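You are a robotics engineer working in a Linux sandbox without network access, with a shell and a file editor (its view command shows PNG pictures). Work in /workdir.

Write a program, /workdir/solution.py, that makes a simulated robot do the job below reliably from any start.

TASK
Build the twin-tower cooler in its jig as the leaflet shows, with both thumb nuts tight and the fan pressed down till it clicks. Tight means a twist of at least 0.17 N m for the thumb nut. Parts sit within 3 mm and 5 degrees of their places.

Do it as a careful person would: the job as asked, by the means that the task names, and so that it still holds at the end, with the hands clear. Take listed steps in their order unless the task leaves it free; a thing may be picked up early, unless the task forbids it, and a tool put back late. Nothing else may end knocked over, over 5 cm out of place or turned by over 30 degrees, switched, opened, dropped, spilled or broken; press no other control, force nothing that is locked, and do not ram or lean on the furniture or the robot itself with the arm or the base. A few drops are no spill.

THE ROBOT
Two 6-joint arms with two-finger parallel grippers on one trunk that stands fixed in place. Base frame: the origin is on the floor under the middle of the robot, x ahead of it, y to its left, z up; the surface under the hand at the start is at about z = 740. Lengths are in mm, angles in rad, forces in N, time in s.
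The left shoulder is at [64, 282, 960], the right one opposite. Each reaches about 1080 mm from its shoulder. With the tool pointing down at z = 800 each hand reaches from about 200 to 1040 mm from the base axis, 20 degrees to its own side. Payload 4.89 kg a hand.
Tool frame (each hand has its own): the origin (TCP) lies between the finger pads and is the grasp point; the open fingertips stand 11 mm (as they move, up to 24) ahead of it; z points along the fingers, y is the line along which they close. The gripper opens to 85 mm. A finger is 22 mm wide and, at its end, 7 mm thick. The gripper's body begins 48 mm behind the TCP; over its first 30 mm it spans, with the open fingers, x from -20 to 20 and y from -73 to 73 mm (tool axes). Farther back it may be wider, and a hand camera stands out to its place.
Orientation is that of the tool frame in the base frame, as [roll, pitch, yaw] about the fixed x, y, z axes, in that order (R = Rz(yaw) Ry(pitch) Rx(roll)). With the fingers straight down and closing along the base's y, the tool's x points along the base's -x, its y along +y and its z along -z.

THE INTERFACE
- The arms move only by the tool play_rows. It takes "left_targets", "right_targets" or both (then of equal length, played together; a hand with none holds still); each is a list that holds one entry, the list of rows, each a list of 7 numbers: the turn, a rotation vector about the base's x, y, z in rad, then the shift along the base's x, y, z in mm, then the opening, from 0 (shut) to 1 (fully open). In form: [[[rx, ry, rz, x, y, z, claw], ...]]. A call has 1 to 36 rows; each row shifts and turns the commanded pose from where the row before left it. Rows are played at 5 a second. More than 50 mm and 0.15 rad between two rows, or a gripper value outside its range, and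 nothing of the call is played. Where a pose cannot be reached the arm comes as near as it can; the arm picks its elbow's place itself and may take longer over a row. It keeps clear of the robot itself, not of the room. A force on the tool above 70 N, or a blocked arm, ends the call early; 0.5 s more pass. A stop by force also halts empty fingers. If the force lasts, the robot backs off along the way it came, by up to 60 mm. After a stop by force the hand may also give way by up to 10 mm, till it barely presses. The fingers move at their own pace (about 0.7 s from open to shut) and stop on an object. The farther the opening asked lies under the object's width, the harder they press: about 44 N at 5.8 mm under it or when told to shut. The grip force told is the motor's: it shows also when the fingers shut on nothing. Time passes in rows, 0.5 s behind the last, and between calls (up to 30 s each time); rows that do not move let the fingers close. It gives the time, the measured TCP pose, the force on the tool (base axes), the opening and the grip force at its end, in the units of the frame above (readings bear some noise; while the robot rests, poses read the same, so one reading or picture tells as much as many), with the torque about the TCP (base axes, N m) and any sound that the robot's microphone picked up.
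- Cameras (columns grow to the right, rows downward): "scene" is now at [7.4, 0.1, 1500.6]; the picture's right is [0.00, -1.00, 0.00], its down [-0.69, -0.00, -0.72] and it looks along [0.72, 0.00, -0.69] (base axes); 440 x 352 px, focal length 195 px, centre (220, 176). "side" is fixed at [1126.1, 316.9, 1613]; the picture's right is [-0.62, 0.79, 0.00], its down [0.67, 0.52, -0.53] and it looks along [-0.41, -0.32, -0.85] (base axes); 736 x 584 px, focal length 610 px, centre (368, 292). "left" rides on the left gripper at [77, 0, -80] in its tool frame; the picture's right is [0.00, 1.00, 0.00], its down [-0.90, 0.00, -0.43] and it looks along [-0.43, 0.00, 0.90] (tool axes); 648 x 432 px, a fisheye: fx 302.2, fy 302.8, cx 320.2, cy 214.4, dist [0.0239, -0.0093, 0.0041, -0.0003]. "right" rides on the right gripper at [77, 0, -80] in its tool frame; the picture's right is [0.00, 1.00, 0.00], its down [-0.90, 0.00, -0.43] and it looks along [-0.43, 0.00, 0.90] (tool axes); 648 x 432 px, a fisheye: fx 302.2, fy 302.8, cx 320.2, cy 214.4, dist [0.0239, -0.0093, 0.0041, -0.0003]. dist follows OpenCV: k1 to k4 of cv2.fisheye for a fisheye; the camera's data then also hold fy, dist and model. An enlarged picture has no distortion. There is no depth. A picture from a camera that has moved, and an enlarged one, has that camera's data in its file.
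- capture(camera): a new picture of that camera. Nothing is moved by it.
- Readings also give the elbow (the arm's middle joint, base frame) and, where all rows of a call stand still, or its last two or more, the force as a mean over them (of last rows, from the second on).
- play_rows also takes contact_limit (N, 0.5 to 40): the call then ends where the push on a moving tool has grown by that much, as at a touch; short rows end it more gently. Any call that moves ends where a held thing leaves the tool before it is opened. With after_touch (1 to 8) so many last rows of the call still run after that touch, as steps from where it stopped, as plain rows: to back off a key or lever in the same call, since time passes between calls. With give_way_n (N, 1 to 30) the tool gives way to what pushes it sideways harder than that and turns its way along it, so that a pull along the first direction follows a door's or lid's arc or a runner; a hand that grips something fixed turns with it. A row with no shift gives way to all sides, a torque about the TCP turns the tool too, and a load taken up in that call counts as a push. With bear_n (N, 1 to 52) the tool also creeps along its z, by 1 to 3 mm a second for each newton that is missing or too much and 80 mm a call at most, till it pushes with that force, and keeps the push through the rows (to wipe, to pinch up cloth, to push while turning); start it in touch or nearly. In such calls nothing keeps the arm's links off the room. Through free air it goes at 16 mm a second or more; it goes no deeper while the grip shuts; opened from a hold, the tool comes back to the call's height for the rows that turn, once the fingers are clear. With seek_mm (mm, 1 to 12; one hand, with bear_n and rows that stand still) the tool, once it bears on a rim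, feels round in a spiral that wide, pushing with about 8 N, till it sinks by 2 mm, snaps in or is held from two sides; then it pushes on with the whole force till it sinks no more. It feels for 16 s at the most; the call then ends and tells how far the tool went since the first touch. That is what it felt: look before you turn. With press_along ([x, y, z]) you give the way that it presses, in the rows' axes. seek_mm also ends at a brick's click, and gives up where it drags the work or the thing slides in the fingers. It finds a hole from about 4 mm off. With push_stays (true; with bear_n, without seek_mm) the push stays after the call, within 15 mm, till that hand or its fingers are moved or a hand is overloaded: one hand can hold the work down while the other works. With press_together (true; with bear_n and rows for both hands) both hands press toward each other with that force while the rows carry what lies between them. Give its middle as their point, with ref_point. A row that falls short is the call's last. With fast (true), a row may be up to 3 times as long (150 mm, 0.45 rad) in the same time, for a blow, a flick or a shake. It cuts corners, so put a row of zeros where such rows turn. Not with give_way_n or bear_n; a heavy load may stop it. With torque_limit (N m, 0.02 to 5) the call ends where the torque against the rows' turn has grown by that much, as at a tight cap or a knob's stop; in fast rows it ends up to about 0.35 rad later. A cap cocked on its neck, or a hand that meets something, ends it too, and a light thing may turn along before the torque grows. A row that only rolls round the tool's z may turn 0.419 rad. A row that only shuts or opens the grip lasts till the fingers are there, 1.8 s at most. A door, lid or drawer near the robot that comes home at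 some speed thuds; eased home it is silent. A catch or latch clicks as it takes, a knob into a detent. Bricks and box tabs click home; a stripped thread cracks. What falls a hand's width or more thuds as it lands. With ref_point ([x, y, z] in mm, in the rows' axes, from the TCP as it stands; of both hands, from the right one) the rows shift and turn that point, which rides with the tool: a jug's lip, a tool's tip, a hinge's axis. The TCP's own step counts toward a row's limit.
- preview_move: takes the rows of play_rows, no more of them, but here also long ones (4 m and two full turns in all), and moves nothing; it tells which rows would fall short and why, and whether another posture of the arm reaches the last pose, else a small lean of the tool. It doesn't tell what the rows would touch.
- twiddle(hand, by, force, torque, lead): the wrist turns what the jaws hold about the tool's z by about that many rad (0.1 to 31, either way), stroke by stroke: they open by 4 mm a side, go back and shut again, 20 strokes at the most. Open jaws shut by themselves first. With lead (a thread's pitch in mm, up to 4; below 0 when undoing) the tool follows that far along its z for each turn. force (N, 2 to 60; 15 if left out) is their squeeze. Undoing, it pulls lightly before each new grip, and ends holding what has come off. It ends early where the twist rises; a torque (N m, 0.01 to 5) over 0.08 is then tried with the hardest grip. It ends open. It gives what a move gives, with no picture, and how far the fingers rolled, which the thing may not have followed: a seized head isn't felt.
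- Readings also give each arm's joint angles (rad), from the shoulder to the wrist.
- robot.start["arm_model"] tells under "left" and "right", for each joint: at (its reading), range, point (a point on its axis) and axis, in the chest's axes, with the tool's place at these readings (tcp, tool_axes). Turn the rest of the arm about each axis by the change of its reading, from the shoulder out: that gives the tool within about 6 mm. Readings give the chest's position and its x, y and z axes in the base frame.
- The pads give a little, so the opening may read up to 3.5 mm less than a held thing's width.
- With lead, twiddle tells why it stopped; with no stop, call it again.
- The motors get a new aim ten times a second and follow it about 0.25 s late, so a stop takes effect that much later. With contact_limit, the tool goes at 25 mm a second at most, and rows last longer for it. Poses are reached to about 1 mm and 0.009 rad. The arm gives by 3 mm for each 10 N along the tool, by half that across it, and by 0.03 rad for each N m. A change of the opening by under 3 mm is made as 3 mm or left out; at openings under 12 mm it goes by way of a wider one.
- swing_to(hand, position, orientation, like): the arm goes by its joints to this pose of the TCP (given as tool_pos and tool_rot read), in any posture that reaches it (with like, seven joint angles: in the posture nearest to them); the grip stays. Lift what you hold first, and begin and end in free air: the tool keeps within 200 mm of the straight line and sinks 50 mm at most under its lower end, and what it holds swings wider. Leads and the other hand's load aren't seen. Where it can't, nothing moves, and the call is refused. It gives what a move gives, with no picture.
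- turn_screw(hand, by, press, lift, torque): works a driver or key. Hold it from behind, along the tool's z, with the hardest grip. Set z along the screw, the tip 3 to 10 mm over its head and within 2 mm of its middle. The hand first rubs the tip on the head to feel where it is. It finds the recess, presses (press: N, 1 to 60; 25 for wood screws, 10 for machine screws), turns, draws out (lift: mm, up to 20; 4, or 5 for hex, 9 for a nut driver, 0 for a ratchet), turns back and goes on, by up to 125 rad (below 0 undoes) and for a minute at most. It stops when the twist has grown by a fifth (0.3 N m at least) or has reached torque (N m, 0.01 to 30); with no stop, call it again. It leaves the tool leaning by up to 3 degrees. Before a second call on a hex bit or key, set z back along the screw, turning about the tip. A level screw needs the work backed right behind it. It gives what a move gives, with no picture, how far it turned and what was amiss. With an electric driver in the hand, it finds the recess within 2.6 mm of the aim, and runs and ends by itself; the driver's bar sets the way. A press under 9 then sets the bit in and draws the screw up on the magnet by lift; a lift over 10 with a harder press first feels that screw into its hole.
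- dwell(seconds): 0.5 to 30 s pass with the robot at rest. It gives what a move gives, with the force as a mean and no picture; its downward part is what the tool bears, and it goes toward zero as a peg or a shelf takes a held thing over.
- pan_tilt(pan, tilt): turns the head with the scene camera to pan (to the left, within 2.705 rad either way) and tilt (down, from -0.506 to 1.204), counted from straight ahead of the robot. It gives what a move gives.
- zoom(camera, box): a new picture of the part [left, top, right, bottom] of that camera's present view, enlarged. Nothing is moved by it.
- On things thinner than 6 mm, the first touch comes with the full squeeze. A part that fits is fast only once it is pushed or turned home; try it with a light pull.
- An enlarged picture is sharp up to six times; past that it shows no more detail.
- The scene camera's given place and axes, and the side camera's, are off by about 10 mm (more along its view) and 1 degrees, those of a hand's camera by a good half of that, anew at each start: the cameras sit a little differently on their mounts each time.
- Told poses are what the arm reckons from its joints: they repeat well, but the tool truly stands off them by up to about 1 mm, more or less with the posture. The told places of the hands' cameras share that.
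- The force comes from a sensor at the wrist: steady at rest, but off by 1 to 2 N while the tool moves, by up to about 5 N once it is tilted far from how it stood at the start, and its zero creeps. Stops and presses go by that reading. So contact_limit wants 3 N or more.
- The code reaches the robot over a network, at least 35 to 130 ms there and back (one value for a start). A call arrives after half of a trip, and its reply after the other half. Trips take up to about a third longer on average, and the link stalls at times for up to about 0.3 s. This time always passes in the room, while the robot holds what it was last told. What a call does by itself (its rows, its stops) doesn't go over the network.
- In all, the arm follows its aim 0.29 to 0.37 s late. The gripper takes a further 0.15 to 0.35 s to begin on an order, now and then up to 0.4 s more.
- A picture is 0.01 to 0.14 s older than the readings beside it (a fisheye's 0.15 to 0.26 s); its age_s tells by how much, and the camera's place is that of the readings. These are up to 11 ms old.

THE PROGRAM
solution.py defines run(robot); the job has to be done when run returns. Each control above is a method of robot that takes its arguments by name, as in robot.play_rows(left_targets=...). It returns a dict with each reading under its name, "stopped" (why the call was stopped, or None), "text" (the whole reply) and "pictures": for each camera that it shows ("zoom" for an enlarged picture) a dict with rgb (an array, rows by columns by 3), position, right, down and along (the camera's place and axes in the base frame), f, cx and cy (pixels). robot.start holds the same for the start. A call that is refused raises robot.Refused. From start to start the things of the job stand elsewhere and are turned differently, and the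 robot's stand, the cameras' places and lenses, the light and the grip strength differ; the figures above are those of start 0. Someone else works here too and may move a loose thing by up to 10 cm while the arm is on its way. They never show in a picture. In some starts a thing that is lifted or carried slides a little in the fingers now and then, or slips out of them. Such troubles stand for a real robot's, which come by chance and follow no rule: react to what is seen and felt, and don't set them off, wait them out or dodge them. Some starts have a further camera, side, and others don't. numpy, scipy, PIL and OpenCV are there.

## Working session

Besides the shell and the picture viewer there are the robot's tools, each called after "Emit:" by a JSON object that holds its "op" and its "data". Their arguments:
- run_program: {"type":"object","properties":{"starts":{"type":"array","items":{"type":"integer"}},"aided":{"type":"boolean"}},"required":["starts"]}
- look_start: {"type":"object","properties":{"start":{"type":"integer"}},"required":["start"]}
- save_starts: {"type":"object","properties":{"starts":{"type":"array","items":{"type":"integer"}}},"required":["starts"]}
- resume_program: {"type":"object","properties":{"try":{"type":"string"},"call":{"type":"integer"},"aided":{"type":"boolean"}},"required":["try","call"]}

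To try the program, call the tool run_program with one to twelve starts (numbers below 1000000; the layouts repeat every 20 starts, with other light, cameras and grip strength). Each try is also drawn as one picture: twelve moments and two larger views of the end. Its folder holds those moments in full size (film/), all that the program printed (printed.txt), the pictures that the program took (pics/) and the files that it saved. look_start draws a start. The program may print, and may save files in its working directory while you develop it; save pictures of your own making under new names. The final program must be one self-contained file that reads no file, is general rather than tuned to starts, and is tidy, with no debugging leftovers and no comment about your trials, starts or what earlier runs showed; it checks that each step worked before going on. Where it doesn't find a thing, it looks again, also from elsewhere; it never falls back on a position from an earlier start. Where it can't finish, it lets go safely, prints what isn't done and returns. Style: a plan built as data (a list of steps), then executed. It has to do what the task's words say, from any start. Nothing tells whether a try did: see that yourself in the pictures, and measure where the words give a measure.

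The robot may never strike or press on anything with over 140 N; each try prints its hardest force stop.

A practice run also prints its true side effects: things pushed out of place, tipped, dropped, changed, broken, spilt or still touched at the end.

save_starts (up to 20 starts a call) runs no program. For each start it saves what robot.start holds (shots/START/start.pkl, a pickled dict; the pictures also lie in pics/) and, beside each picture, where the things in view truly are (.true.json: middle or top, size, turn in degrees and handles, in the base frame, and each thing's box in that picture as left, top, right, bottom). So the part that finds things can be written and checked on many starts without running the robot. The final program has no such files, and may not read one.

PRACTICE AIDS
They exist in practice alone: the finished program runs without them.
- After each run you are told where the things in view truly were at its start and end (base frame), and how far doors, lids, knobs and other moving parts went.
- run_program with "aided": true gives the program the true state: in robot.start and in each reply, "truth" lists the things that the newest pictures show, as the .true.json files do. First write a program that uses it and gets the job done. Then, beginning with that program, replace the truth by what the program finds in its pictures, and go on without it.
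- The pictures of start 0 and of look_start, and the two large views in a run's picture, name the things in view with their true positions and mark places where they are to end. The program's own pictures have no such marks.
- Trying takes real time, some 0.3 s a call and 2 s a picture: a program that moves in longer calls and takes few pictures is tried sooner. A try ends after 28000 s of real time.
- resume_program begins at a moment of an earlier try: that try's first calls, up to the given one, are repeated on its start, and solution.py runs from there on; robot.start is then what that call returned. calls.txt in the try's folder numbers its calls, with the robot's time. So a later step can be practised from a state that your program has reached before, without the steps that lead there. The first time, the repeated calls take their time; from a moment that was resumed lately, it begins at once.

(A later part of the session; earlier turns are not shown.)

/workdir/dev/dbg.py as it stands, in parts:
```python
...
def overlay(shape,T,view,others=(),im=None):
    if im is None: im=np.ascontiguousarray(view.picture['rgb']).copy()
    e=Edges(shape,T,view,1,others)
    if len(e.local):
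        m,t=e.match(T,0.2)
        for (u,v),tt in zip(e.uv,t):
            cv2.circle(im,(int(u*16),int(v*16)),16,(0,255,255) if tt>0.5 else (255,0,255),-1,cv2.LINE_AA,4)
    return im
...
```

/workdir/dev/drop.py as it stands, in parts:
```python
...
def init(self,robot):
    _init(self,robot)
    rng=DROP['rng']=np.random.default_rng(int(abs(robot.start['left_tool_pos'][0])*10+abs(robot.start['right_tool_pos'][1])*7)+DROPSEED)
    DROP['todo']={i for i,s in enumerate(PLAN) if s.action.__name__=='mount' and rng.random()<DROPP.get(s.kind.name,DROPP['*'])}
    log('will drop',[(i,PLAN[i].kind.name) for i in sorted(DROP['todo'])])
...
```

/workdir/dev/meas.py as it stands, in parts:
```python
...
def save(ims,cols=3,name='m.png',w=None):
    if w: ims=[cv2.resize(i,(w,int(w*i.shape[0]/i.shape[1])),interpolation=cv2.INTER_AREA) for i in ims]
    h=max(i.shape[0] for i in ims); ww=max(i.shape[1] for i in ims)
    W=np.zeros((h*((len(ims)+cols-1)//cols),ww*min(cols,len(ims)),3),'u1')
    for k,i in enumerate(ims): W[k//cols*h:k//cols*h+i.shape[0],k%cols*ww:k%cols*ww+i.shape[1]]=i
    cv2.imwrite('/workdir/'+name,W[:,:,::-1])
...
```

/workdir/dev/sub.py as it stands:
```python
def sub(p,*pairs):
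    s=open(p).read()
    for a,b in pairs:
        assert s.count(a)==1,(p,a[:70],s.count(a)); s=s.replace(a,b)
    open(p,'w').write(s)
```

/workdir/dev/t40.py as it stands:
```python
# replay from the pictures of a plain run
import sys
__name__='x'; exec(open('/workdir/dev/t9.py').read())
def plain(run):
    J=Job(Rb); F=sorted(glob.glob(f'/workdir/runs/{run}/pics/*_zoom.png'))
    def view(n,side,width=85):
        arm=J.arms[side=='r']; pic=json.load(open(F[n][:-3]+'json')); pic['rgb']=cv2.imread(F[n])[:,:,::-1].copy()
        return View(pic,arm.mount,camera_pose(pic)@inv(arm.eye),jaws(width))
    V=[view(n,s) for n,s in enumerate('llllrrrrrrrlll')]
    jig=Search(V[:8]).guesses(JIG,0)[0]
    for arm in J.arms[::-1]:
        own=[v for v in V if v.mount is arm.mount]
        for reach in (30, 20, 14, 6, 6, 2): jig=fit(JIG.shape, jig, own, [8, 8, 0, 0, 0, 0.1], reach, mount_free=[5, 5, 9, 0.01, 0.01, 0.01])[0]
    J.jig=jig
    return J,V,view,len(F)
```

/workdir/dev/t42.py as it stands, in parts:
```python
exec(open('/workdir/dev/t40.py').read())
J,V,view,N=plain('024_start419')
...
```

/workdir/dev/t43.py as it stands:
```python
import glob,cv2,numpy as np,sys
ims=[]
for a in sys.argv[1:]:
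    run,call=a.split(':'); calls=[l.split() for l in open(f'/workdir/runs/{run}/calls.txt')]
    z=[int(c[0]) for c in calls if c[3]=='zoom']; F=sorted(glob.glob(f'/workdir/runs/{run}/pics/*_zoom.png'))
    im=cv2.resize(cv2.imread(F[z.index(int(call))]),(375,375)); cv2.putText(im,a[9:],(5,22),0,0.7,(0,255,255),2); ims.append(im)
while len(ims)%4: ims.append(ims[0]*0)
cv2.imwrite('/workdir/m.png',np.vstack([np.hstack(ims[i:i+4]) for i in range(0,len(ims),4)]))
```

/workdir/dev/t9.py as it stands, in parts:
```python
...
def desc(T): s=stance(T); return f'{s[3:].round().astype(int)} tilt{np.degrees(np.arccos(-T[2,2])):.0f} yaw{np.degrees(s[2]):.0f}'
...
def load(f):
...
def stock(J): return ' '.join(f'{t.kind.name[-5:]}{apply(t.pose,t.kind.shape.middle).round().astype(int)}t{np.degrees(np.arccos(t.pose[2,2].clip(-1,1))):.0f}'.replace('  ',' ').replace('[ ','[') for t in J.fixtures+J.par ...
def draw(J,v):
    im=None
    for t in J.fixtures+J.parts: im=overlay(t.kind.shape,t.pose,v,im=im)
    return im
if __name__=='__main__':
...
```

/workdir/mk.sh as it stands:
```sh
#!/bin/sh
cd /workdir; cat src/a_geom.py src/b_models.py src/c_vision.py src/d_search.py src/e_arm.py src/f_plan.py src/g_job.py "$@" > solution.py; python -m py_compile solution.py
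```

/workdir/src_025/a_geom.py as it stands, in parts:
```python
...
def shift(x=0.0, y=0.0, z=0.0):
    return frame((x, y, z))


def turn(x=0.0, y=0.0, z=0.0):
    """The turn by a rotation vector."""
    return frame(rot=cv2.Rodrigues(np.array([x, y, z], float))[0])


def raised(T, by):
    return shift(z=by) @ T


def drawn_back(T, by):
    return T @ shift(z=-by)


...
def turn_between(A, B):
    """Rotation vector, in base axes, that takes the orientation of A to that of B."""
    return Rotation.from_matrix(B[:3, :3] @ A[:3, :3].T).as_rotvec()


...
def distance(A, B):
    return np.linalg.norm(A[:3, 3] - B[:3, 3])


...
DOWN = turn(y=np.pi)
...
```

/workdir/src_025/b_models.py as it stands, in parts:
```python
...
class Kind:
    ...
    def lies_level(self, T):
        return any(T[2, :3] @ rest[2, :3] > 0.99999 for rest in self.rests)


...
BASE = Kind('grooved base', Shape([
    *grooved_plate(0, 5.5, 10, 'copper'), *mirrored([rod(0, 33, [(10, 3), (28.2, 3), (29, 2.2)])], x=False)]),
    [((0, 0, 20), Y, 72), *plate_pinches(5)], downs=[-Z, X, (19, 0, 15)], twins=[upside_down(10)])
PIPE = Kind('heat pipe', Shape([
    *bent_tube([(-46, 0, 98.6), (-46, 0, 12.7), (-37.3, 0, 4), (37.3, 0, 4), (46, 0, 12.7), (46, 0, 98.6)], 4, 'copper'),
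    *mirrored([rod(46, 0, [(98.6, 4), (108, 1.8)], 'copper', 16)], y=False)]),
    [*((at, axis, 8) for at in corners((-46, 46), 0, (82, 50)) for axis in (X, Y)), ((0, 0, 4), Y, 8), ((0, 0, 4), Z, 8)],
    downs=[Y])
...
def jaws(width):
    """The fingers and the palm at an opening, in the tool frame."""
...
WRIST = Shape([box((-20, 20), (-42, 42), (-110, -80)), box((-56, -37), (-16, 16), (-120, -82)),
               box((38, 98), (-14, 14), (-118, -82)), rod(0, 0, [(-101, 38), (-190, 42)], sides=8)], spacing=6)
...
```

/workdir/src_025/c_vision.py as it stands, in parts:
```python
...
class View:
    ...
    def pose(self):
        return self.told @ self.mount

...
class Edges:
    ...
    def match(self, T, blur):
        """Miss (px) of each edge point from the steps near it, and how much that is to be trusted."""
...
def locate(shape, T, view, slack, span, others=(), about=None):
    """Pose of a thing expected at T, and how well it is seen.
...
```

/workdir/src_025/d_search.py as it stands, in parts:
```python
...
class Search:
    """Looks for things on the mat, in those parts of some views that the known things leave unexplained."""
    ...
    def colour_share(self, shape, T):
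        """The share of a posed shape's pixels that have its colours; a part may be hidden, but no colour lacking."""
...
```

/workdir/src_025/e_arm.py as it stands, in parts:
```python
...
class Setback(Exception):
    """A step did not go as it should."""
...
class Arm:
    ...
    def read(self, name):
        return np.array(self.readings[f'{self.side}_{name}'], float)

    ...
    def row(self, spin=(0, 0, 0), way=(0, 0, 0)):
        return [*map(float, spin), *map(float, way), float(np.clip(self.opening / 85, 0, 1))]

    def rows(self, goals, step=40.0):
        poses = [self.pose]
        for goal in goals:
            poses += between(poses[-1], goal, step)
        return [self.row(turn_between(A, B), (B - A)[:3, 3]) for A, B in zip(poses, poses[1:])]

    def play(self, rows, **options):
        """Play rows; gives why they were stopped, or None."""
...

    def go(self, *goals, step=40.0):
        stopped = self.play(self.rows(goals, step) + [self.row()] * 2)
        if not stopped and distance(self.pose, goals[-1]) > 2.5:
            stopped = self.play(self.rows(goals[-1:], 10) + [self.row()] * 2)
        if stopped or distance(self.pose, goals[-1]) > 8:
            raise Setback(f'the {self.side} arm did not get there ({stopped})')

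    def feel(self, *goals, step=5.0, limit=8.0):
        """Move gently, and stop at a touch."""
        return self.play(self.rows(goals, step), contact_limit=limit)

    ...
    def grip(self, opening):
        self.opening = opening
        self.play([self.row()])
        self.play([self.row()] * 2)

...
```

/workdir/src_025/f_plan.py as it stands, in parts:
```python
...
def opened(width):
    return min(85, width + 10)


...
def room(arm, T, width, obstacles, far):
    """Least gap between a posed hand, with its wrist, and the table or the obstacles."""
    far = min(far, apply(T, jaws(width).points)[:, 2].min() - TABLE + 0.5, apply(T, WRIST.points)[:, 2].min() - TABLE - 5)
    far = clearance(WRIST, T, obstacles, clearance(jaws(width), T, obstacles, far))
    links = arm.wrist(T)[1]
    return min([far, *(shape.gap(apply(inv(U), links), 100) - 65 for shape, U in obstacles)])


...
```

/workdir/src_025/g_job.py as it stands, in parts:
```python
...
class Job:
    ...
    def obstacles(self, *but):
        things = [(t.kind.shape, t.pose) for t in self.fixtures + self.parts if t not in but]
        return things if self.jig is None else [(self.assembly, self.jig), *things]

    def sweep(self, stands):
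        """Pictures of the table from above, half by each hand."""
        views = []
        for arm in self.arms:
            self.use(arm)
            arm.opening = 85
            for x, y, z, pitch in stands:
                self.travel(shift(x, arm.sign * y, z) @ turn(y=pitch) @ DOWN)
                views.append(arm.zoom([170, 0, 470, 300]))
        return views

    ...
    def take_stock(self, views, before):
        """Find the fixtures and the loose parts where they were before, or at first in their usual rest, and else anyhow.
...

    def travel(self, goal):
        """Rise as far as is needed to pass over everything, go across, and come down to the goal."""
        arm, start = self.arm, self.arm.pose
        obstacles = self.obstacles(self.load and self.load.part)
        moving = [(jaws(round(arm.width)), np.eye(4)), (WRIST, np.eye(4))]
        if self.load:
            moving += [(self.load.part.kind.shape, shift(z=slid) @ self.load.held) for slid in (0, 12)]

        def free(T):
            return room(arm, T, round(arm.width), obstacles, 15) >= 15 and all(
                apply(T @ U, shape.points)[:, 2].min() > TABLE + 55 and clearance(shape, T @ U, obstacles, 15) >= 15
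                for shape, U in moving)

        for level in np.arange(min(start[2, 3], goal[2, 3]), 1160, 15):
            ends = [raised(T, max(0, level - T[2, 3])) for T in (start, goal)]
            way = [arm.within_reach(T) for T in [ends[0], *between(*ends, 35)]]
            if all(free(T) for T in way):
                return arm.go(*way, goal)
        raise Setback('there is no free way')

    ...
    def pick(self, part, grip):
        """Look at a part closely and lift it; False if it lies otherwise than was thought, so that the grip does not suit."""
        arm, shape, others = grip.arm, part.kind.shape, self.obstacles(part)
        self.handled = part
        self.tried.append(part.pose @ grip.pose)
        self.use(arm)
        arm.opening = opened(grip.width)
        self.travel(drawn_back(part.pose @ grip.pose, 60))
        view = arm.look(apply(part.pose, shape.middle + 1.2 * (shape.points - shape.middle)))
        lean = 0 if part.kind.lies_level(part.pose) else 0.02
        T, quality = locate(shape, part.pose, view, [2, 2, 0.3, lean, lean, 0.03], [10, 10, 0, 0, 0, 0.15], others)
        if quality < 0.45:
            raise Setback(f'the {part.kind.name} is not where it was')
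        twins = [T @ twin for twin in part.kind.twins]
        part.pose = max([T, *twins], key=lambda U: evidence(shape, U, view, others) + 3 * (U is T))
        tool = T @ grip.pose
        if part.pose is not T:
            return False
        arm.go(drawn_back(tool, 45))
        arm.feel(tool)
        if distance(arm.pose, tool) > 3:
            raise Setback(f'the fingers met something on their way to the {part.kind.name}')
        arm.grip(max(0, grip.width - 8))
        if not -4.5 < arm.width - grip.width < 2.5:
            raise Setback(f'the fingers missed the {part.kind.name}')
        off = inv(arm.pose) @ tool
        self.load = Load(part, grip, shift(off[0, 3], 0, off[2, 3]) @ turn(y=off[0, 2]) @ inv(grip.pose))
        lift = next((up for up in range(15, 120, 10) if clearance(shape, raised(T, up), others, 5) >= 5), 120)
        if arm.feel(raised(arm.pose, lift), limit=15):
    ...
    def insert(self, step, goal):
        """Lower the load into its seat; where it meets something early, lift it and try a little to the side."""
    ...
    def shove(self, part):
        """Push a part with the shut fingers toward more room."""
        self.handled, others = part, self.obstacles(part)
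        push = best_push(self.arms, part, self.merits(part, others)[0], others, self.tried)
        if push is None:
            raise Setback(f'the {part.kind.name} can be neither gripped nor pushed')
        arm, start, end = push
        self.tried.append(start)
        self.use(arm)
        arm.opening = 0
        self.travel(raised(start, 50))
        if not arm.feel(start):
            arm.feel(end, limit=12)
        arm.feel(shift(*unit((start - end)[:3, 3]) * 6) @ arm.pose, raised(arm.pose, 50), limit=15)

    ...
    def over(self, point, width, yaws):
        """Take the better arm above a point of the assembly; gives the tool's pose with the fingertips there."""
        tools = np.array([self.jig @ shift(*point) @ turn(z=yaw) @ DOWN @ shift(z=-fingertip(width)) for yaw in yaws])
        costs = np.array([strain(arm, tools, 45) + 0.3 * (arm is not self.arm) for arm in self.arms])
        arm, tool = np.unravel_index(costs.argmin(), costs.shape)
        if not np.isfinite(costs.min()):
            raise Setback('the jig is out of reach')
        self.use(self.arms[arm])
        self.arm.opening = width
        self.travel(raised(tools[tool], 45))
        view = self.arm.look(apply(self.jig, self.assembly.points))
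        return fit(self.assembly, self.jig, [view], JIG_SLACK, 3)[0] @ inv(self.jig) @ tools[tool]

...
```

```bash
cd /workdir; md5sum solution.py; awk '{printf "%s:%s:%s ", $1,$2,substr($4,1,1)}' runs/025_start420/calls.txt | cut -d' ' -f28-150; ls runs/025_start420/film; ls runs/025_start420/pics | grep -v zoom | grep png | head -20 | tr '\n' ' '
```

```text
3a5e3927c0292678215942c99bca007e  solution.py
28:60.3:p 29:60.4:z 30:64.0:p 31:64.0:z 32:67.6:p 33:67.7:z 34:96.0:p 35:96.0:z 36:97.6:p 37:100.3:p 38:102.8:p 39:103.9:p 40:105.3:p 41:109.0:p 42:109.1:z 43:112.7:p 44:114.0:p 45:115.1:p 46:117.0:p 47:123.0:p 48:123.0:z 49:124.7:p 50:127.4:p 51:129.4:p 52:130.5:p 53:131.8:p 54:135.0:p 55:135.1:z 56:136.8:p 57:139.7:p 58:141.1:p 59:142.2:p 60:144.2:p 61:144.3:z 62:151.6:p 63:153.0:p 64:153.0:z 65:155.3:p 66:156.3:p 67:157.4:p 68:158.6:p 69:160.9:p 70:165.6:p 71:165.7:z 72:169.1:p 73:169.2:z 74:172.3:p 75:172.4:z 76:175.8:p 77:175.8:z 78:179.8:p 79:182.4:p 80:182.4:z 81:185.8:p 82:185.9:z 83:189.1:p 84:189.2:z 85:192.5:p 86:192.6:z 87:224.7:p 88:228.9:p 89:229.0:z 90:232.5:p 91:232.6:z 92:236.2:p 93:236.3:z 94:270.6:p 95:270.8:z 96:272.3:p 97:275.1:p 98:276.6:p 99:277.7:p 100:279.1:p 101:283.5:p 102:283.6:z 103:287.1:p 104:288.6:p 105:289.7:p 106:291.4:p 107:298.1:p 108:298.1:z 109:299.7:p 110:302.2:p 111:303.8:p 112:304.9:p 113:306.3:p 114:311.9:p 115:312.0:z 116:313.9:p 117:318.8:p 118:320.5:p 119:321.6:p 120:323.4:p 121:323.5:z 122:327.2:p 123:327.3:z 124:328.8:p 125:331.6:p 126:333.1:p 127:334.2:p 128:336.7:p 129:340.6:p 130:340.7:z 131:342.6:p 132:347.5:p 133:348.9:p 134:350.0:p 135:351.7:p 136:351.9:z 137:357.8:p 138:357.9:z 139:359.4:p 140:362.2:p 141:363.5:p 142:364.6:p 143:366.1:p 144:369.2:p 145:369.2:z 146:371.0:p 147:374.5:p 148:376.3:p 149:377.4:p 150:379.4:p
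00_0s.png
01_41s.png
02_68s.png
03_130s.png
04_172s.png
05_304s.png
06_379s.png
07_557s.png
08_704s.png
09_991s.png
10_1181s.png
11_1354s.png
000_left.png 000_right.png 000_scene.png 000_side.png 
```

View /workdir/runs/025_start420/film.png

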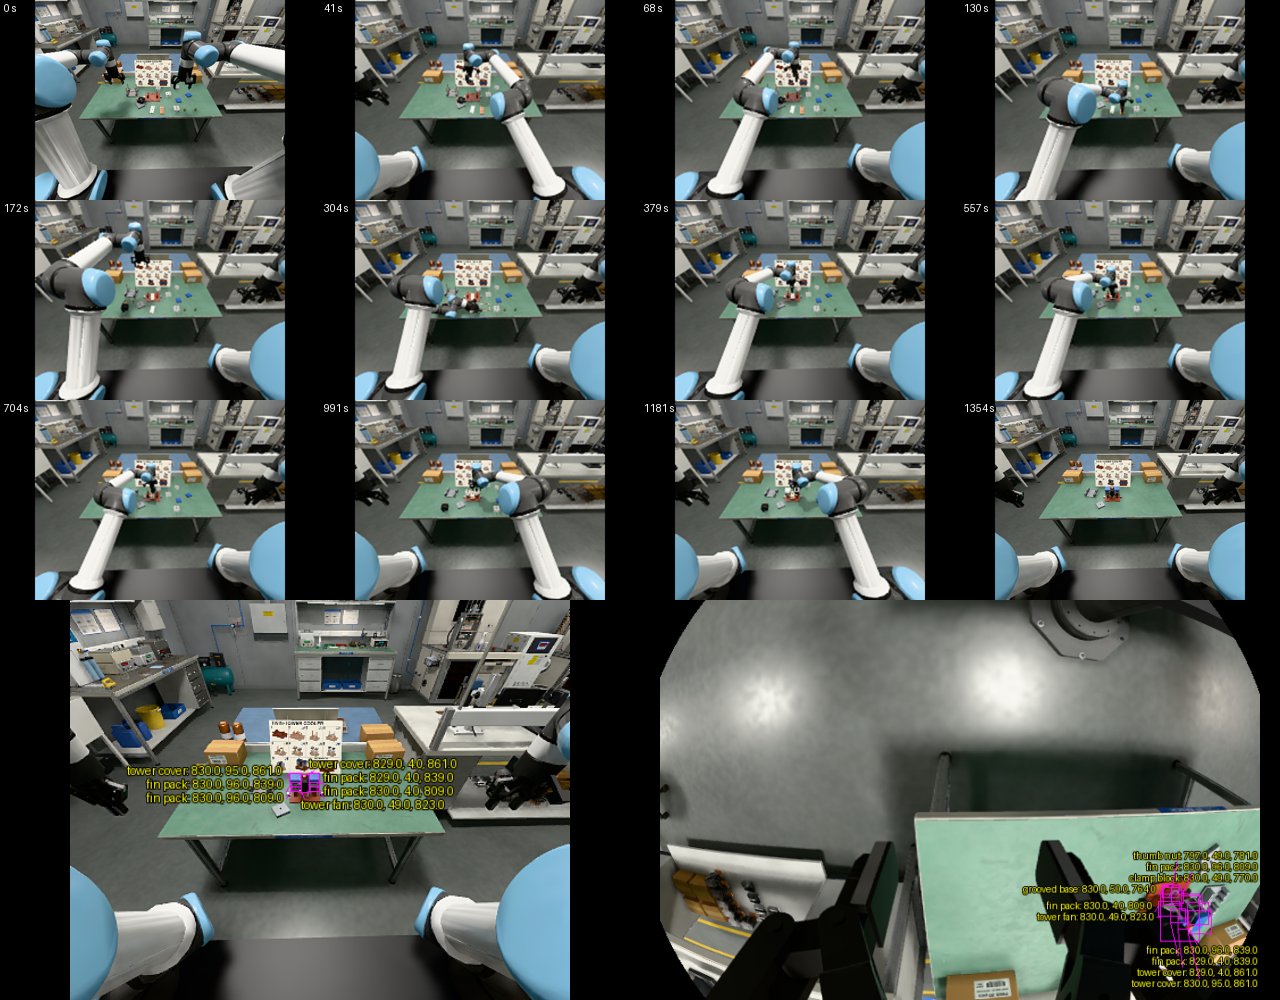

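```bash
cd /workdir; python dev/t43.py 025_start420:64 025_start420:73 025_start420:89 025_start420:91 025_start420:93 025_start420:95 025_start420:108 025_start420:123; python - <<'E'
import glob,json
run='025_start420'; calls=[l.split() for l in open(f'/workdir/runs/{run}/calls.txt')]
z=[int(c[0]) for c in calls if c[3]=='zoom']; F=sorted(glob.glob(f'/workdir/runs/{run}/pics/*_zoom.json'))
for c in (61,64,95,108,123): d=json.load(open(F[z.index(c)])); print(c,d['position'],d['along'],d['right'])
E
```

```text
61 [829.9, -28.0, 902.5] [-0.0001, 0.4262, -0.9047] [-1.0, -0.0034, -0.0015]
64 [777.8, 316.7, 987.0] [0.4403, -0.0034, -0.8979] [-0.0001, 1.0, -0.0038]
95 [676.5, 238.5, 950.0] [0.2765, 0.0031, -0.961] [-0.0252, 0.9997, -0.0039]
108 [636.5, 60.3, 899.6] [0.0022, -0.57, -0.8217] [-1.0, -0.0041, 0.0001]
123 [846.8, 340.2, 980.3] [0.4333, -0.0722, -0.8984] [0.1676, 0.9859, 0.0016]
```

View /workdir/m.png

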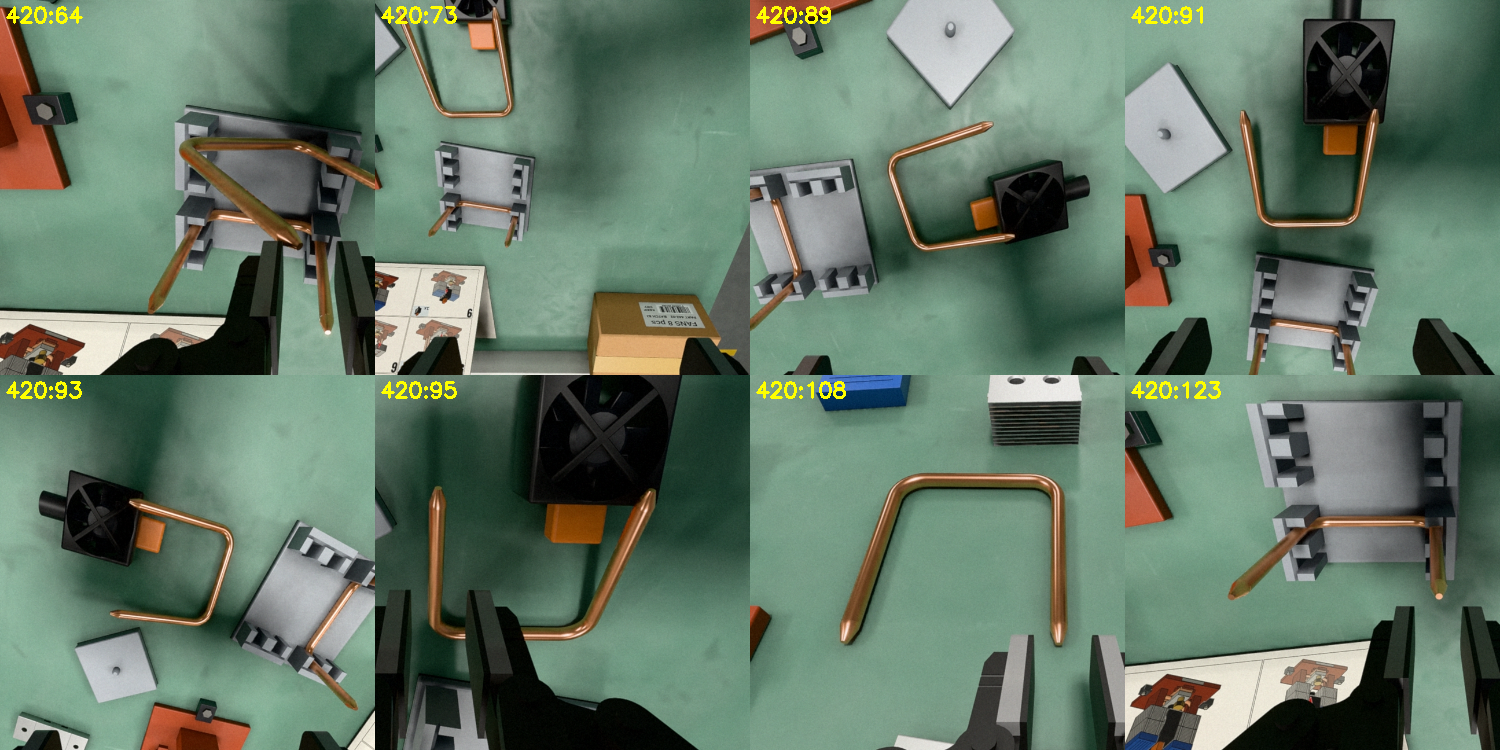

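```bash
cd /workdir; cat > dev/t44.py <<'E'
exec(open('/workdir/dev/t40.py').read())
J,V,view,N=plain('025_start420')
J.take_stock(V,[])
calls=[l.split() for l in open('/workdir/runs/025_start420/calls.txt')]; z=[int(c[0]) for c in calls if c[3]=='zoom']
ims=[]
for call,near in ((64,858),(123,924)):
    part=min((p for p in J.parts if p.kind is PIPE),key=lambda p:abs(p.pose[0,3]-near)); v=view(z.index(call),'l',18)
    others=J.obstacles(part); lean=0 if part.kind.lies_level(part.pose) else 0.02
    T,q=locate(PIPE.shape,part.pose,v,[2,2,.3,lean,lean,.03],[10,10,0,0,0,.15],others)
    print(call,q,(T-part.pose)[:3,3],np.degrees(turn_between(part.pose,T)),Search([v]).colour_share(PIPE.shape,T))
    ims.append(overlay(PIPE.shape,T,v,others))
save(ims,2,w=500)
E
python dev/t44.py; grep -h "locate pick" runs/02[012]_*/log.txt | python -c "
import sys,re,collections,numpy as np
D=collections.defaultdict(list)
for l in sys.stdin:
    m=re.match(r'\s*locate pick (.*) q=(\S+)',l); D[m[1]].append(float(m[2]))
for k,v in D.items(): print(k,len(v),np.sort(v)[:16],np.median(v))"
```

```text
64 0.4639926589444746 [-5.12  8.15 -0.01] [-0.27  0.8  -0.97] 0.40675533
123 0.7210137720709803 [-7.98 10.27  0.01] [ 0.17  0.68 -9.5 ] 0.88541067
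grooved base 44 [0.73 0.74 0.74 0.74 0.74 0.75 0.75 0.75 0.75 0.75 0.75 0.76 0.76 0.76
 0.76 0.76] 0.77
heat pipe 82 [0.6  0.64 0.65 0.65 0.65 0.65 0.66 0.66 0.66 0.66 0.67 0.67 0.68 0.68
 0.68 0.68] 0.71
clamp block 46 [0.69 0.7  0.74 0.76 0.76 0.77 0.77 0.77 0.78 0.78 0.78 0.78 0.79 0.79
 0.79 0.79] 0.8
thumb nut 88 [0.4  0.48 0.49 0.78 0.79 0.8  0.8  0.8  0.81 0.81 0.81 0.81 0.81 0.81
 0.81 0.81] 0.83
fin pack 122 [0.74 0.76 0.76 0.76 0.77 0.77 0.77 0.78 0.78 0.78 0.78 0.78 0.79 0.79
 0.79 0.79] 0.81
tower cover 73 [0.81 0.82 0.83 0.83 0.83 0.83 0.84 0.84 0.84 0.84 0.84 0.84 0.84 0.84
 0.84 0.84] 0.85
fan 51 [0.66 0.67 0.67 0.68 0.69 0.69 0.69 0.69 0.71 0.71 0.71 0.72 0.72 0.72
 0.72 0.72] 0.73
```

View /workdir/m.png

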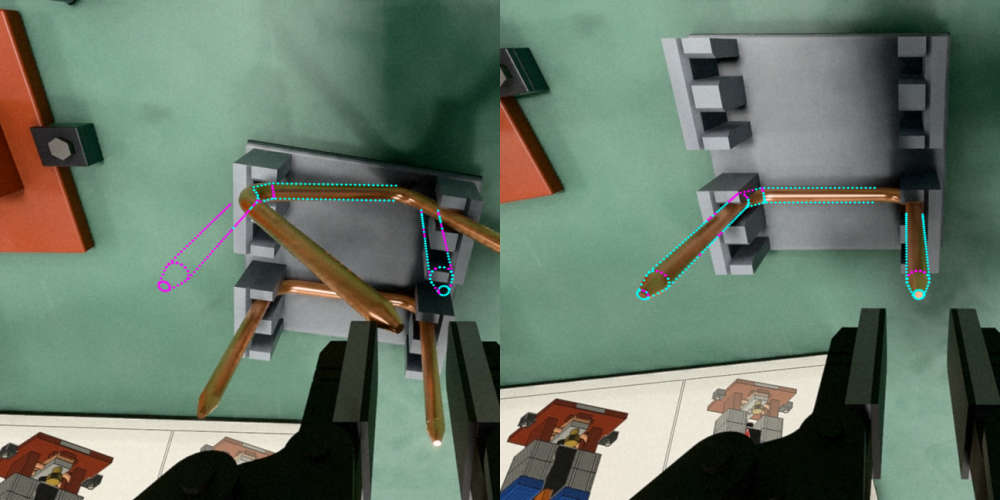

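```bash
cd /workdir; for r in 023_start400 025_start420; do awk '{printf "%s:%s:%s ", $1,$2,substr($4,1,1)}' runs/$r/calls.txt | cut -d' ' -f46-70; done; grep -n -A8 "> pick heat pipe" runs/022_start320/log.txt | head -12 | cut -c1-200; cat > dev/t45.py <<'E'
exec(open('/workdir/dev/t40.py').read())
J,V,view,N=plain('025_start420')
J.take_stock(V,[]); print(stock(J))
calls=[l.split() for l in open('/workdir/runs/025_start420/calls.txt')]; z=[int(c[0]) for c in calls if c[3]=='zoom']
A,B=view(z.index(61),'l').tool,view(z.index(64),'l').tool; print(desc(A),desc(B))
J.parts=[p for p in J.parts if p.kind not in (BASE,)]
arm=J.arm; arm.readings['left_tool_pos']=A[:3,3]; arm.readings['left_tool_rot']=Rotation.from_matrix(A[:3,:3]).as_euler('xyz'); arm.readings['left_gripper_width']=82
def go(*g,step=40):
    print(len(arm.rows(g)),'rows')
    for T in g: print(desc(T),[round(room(arm,T,w,[(t.kind.shape,t.pose) for t in J.parts if t.kind is PIPE],99)) for w in (82,18)])
arm.go=go; J.travel(B)
E
python dev/t45.py
```

```text
46:123.8:z 47:127.0:p 48:127.2:z 49:130.6:p 50:130.7:z 51:134.3:p 52:138.9:p 53:139.0:z 54:142.6:p 55:142.7:z 56:146.3:p 57:146.4:z 58:151.8:p 59:151.9:z 60:155.6:p 61:155.7:z 62:159.3:p 63:159.4:z 64:195.2:p 65:195.3:z 66:196.9:p 67:199.6:p 68:201.6:p 69:202.8:p 70:204.2:p
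46:117.0:p 47:123.0:p 48:123.0:z 49:124.7:p 50:127.4:p 51:129.4:p 52:130.5:p 53:131.8:p 54:135.0:p 55:135.1:z 56:136.8:p 57:139.7:p 58:141.1:p 59:142.2:p 60:144.2:p 61:144.3:z 62:151.6:p 63:153.0:p 64:153.0:z 65:155.3:p 66:156.3:p 67:157.4:p 68:158.6:p 69:160.9:p 70:165.6:p
79:> pick heat pipe
80-  [155.2] l play n=16  -> [856.5 318.5 901.6] [ 0.  -0.7  0.4] F[ 0.1 -0.2 -0.1] M-0.01 w18.3 g0.1  
81-    locate pick heat pipe q=0.75 [0.75, 0.73, 0.6, 0.73, 0.72, 0.61] moved [-0.3  0.1  0.2] [ 0.1  0.3 -0.4] pic 7 0.2s
82-  [156.9] l play n=3  -> [857.2 318.6 886.8] [-0.  -0.8 -0.5] F[0.1 0.1 0.4] M0.0 w18.3 g0.1  
83-  [159.7] l play n=10 {'contact_limit': 8.0} -> [858.7 317.6 842. ] [ 0.4 -0.5 -0.1] F[-0.5 -0.2  0.4] M0.01 w18.3 g0.1  
84-  [161.3] l play n=1  -> [858.6 317.6 842. ] [ 0.3 -0.5 -0.1] F[-0.4  0.2  0.8] M0.01 w8.1 g37.7  
85-  [162.5] l play n=2  -> [858.6 317.6 842. ] [ 0.3 -0.5 -0.1] F[-0.1  0.4  0.4] M0.02 w8.1 g37.8  
86-  [165.1] l play n=9 {'contact_limit': 15} -> [858.4 317.2 887.1] [ 0.4 -0.5 -0.1] F[ 0.2 -0.4 -0.5] M-0.01 w8.1 g37.5  
87-> insert heat pipe
--
120:> pick heat pipe
121-  [281.6] l play n=17  -> [752.4  72.8 879.4] [-0.3  0.3 26.7] F[-0.2  0.   0.6] M0.01 w17.7 g0.1  
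aflet[1123  48 873]t0 older[902 273 760]t0  rest[716 168 753]t0  pipe[858 272 801]t1  pipe[924 273 801]t1 fan[754 160 775]t90 cover[858 -346 747]t0 cover[777 -222 747]t0  pack[965 -12 756]t0  pack[987 -231 755]t0  pack[866 -121 755]t0  pack[652 -182 755]t0 block[654 48 750]t0  base[644 -43 754]t0 b nut[641 -259 751]t0 b nut[642 -362 751]t0
[830  49 822] tilt0 yaw90 [856 317 907] tilt1 yaw-0
14 rows
[830  49 822] tilt0 yaw90 [35, 35]
[832  71 829] tilt0 yaw83 [35, 35]
[834  94 836] tilt0 yaw75 [35, 35]
[836 116 843] tilt0 yaw68 [35, 35]
[838 138 850] tilt0 yaw60 [35, 35]
[841 160 857] tilt0 yaw53 [35, 35]
[843 183 865] tilt0 yaw45 [26, 25]
[845 205 872] tilt0 yaw38 [27, 7]
[847 227 879] tilt0 yaw30 [31, 1]
[849 250 886] tilt0 yaw23 [19, 6]
[852 272 893] tilt1 yaw15 [26, 23]
[854 294 900] tilt1 yaw8 [33, 21]
[856 317 907] tilt1 yaw-0 [35, 28]
[856 317 907] tilt1 yaw-0 [35, 28]
```

```bash
cd /workdir; python - <<'E'
import sys; sys.path.insert(0,'dev')
from sub import sub
sub('src/g_job.py',
("""            arm.opening = 85
            for x, y, z, pitch in stands:
                self.travel(shift(x, arm.sign * y, z) @ turn(y=pitch) @ DOWN)
""","""            for x, y, z, pitch in stands:
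                self.travel(shift(x, arm.sign * y, z) @ turn(y=pitch) @ DOWN, 85)
"""),
('''    def travel(self, goal):
        """Rise as far as is needed to pass over everything, go across, and come down to the goal."""
        arm, start = self.arm, self.arm.pose
        obstacles = self.obstacles(self.load and self.load.part)
        moving = [(jaws(round(arm.width)), np.eye(4)), (WRIST, np.eye(4))]
        if self.load:
            moving += [(self.load.part.kind.shape, shift(z=slid) @ self.load.held) for slid in (0, 12)]

        def free(T):
            return room(arm, T, round(arm.width), obstacles, 15) >= 15 and all(
''','''    def travel(self, goal, opening=None):
        """Rise as far as is needed to pass over everything, set the fingers there, go across, and come down to the goal."""
        arm, start, load = self.arm, self.arm.pose, self.load
        obstacles = self.obstacles(load and load.part)
        carried = [(load.part.kind.shape, shift(z=slid) @ load.held) for slid in (0, 12)] if load else []
        widths = np.linspace(arm.width, arm.width if opening is None else opening, 3).round()

        def free(T, width):
            moving = [(jaws(width), np.eye(4)), (WRIST, np.eye(4)), *carried]
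            return room(arm, T, width, obstacles, 15) >= 15 and all(
'''),
("""            if all(free(T) for T in way):
                return arm.go(*way, goal)
""","""            if all(free(way[0], width) for width in widths[:-1]) and all(free(T, widths[-1]) for T in way):
                if opening not in (None, arm.opening):
                    if arm.play(arm.rows(way[:1])):
                        raise Setback(f'the {arm.side} hand is caught')
                    arm.grip(opening)
                return arm.go(*way, goal)
"""),
("""        arm.opening = opened(grip.width)
        self.travel(drawn_back(part.pose @ grip.pose, 60))
""","""        self.travel(drawn_back(part.pose @ grip.pose, 60), opened(grip.width))
"""),
("        if quality < 0.45:\n","        if quality < 0.52:\n"),
("""        arm.go(drawn_back(tool, 45))
        arm.feel(tool)
""","""        if not arm.feel(drawn_back(tool, 45)):
            arm.feel(tool)
"""),
("""        arm.opening = 0
        self.travel(raised(start, 50))
""","""        self.travel(raised(start, 50), 0)
"""),
("""        self.arm.opening = width
        self.travel(raised(tools[tool], 45))
""","""        self.travel(raised(tools[tool], 45), width)
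"""))
sub('src/e_arm.py',
("""    def go(self, *goals, step=40.0):
""",'''    def go(self, *goals, step=40.0):
        """Move through free air."""
'''),
("""            stopped = self.play(self.rows(goals[-1:], 10) + [self.row()] * 2)
        if stopped or distance(self.pose, goals[-1]) > 8:
            raise Setback(f'the {self.side} arm did not get there ({stopped})')
""","""            stopped = self.play(self.rows(goals[-1:], 10) + [self.row()] * 2, contact_limit=8)
        if stopped or np.linalg.norm(self.read('contact_force')) > 20:
            raise Setback(f'the {self.side} hand met something on its way ({stopped})')
        if distance(self.pose, goals[-1]) > 8:
            raise Setback(f'the {self.side} arm does not reach its goal')
"""))
E
grep -n "opening" src/g_job.py; sed -i 's/^arm.go=go; J.travel(B)/arm.go=go; arm.opening=82; arm.play=lambda r:print("rise",len(r),np.sum(r,0)[3:6]); arm.grip=lambda w:print("grip",w); J.travel(B,18)/' dev/t45.py; python dev/t45.py | tail -n +3; python - <<'E'
import re,glob,numpy as np
F=[];C=0;N=0
for f in glob.glob('/workdir/runs/02[012]_*/log.txt'):
    for l in open(f):
        m=re.search(r'play n=(\d+)  -> .*? F\[([^\]]*)\]',l)
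        if m and int(m[1])>2: F.append((np.linalg.norm(np.array(m[2].split(),float)),f[14:26],l.strip()[:110]))
F.sort(reverse=True); print(len(F)); [print(round(x[0],1),*x[1:]) for x in F[:14]]
E
```

```text
166:    def travel(self, goal, opening=None):
171:        widths = np.linspace(arm.width, arm.width if opening is None else opening, 3).round()
183:                if opening not in (None, arm.opening):
186:                    arm.grip(opening)
350:        arm.grip(opened(arm.width) if arm.read('grasp_force') > 5 else arm.opening)
411:        for opening, way in ((16, -1), (34, 1)) * 4:
412:            arm.opening = opening
rise 2 [ 0.  0. 60.]
grip 18
15 rows
[830  49 882] tilt0 yaw90 [35, 35]
[832  71 884] tilt0 yaw83 [35, 35]
[834  94 886] tilt0 yaw75 [35, 35]
[836 116 888] tilt0 yaw68 [35, 35]
[838 138 890] tilt0 yaw60 [35, 35]
[841 160 892] tilt0 yaw53 [35, 35]
[843 183 895] tilt0 yaw45 [28, 26]
[845 205 897] tilt0 yaw38 [30, 17]
[847 227 899] tilt0 yaw30 [33, 19]
[849 250 901] tilt0 yaw23 [34, 21]
[852 272 903] tilt1 yaw15 [35, 25]
[854 294 905] tilt1 yaw8 [35, 26]
[856 317 907] tilt1 yaw-0 [35, 28]
[856 317 907] tilt1 yaw-0 [35, 28]
5900
36.4 020_start202 [1295.4] r play n=15  -> [1012.3  -84.1 1007.4] [ 14.9 -33.7  -0.8] F[ 5.2  2.1 36. ] M-0.21 w86.0 g2.5
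16.7 020_start209 [1529.5] l play n=17  -> [1090.   207.   923.7] [-11.2 -45.4  -0.3] F[-8.6  1.9 14.2] M-0.53 w86.4 g4.1
12.3 020_start209 [1313.8] l play n=3  -> [1088.1  206.3  917.1] [-10.  -45.2  -0.5] F[-6.7  4.5  9.3] M-0.46 w86.0 g0.1
10.1 020_start209 [1249.1] r play n=3  -> [1052.  -227.8  958.9] [-17.3 -32.4  72.2] F[-3.8  0.7  9.3] M0.05 w86.8 g4.2
7.1 020_start209 [1312.5] l play n=18  -> [1088.1  207.1  916.9] [-10.4 -45.2   0.3] F[-4.9  2.6  4.4] M-0.25 w86.0 g0.1
6.7 021_start301 [1003.5] l play n=28  -> [464.4  52.5 799.5] [  62.1   35.7 -107. ] F[-5.5 -2.7 -2.8] M-0.51 w36.0 g0.0
6.7 021_start301 [1005.2] l play n=3  -> [470.2  65.  792.3] [  62.1   35.7 -107. ] F[-5.3 -3.  -2.8] M-0.47 w36.0 g0.0
6.5 020_start202 [1680.2] l play n=5  -> [549.5 201.4 809. ] [-39.   67.8  50.9] F[4.7 3.9 2.1] M-0.39 w70.0 g0.1  {'stops so f
6.3 020_start202 [1672.0] l play n=25  -> [528.8 164.7 828.3] [-39.   67.8  51. ] F[4.8 4.  0.8] M-0.4 w60.0 g42.8  {'stops so 
6.2 021_start309 [877.8] r play n=5  -> [729.  -44.8 911.2] [ 35.4  35.3 -84.8] F[-3.5  2.1  4.7] M-0.36 w36.0 g0.0
5.9 020_start209 [1247.8] r play n=25  -> [1050.3 -227.1  959.4] [-17.3 -32.8  72.3] F[-1.5 -0.7  5.7] M0.12 w86.4 g2.5
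5.7 020_start202 [1563.4] l play n=15  -> [679.9 399.5 816.2] [-9.9 59.1 16.8] F[4.5 1.9 2.9] M-0.01 w36.0 g0.1  {'stops so far
5.7 020_start202 [1565.1] l play n=3  -> [666.7 393.  808.6] [-9.9 59.1 16.8] F[4.4 1.9 3. ] M-0.02 w36.0 g0.0  {'stops so far'
5.4 022_start311 [954.4] r play n=13  -> [543.1 -57.6 820.2] [-11.4 -44.1 -28.4] F[2.3 4.4 2.1] M-0.55 w60.1 g0.0
```

```bash
cd /workdir; sed -i "s/self.read('contact_force')) > 20/self.read('contact_force')) > 15/" src/e_arm.py; ./mk.sh; rm -rf src_026; cp -r src src_026; md5sum solution.py; awk 'length>130' solution.py; sed -n 164,190p src/g_job.py
```

```text
30a2ae1447eb245da89f497a0cc5cdda  solution.py
        self.arm = arm

    def travel(self, goal, opening=None):
        """Rise as far as is needed to pass over everything, set the fingers there, go across, and come down to the goal."""
        arm, start, load = self.arm, self.arm.pose, self.load
        obstacles = self.obstacles(load and load.part)
        carried = [(load.part.kind.shape, shift(z=slid) @ load.held) for slid in (0, 12)] if load else []
        widths = np.linspace(arm.width, arm.width if opening is None else opening, 3).round()

        def free(T, width):
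            moving = [(jaws(width), np.eye(4)), (WRIST, np.eye(4)), *carried]
            return room(arm, T, width, obstacles, 15) >= 15 and all(
                apply(T @ U, shape.points)[:, 2].min() > TABLE + 55 and clearance(shape, T @ U, obstacles, 15) >= 15
                for shape, U in moving)

        for level in np.arange(min(start[2, 3], goal[2, 3]), 1160, 15):
            ends = [raised(T, max(0, level - T[2, 3])) for T in (start, goal)]
            way = [arm.within_reach(T) for T in [ends[0], *between(*ends, 35)]]
            if all(free(way[0], width) for width in widths[:-1]) and all(free(T, widths[-1]) for T in way):
                if opening not in (None, arm.opening):
                    if arm.play(arm.rows(way[:1])):
                        raise Setback(f'the {arm.side} hand is caught')
                    arm.grip(opening)
                return arm.go(*way, goal)
        raise Setback('there is no free way')

    # -------- handling parts
```

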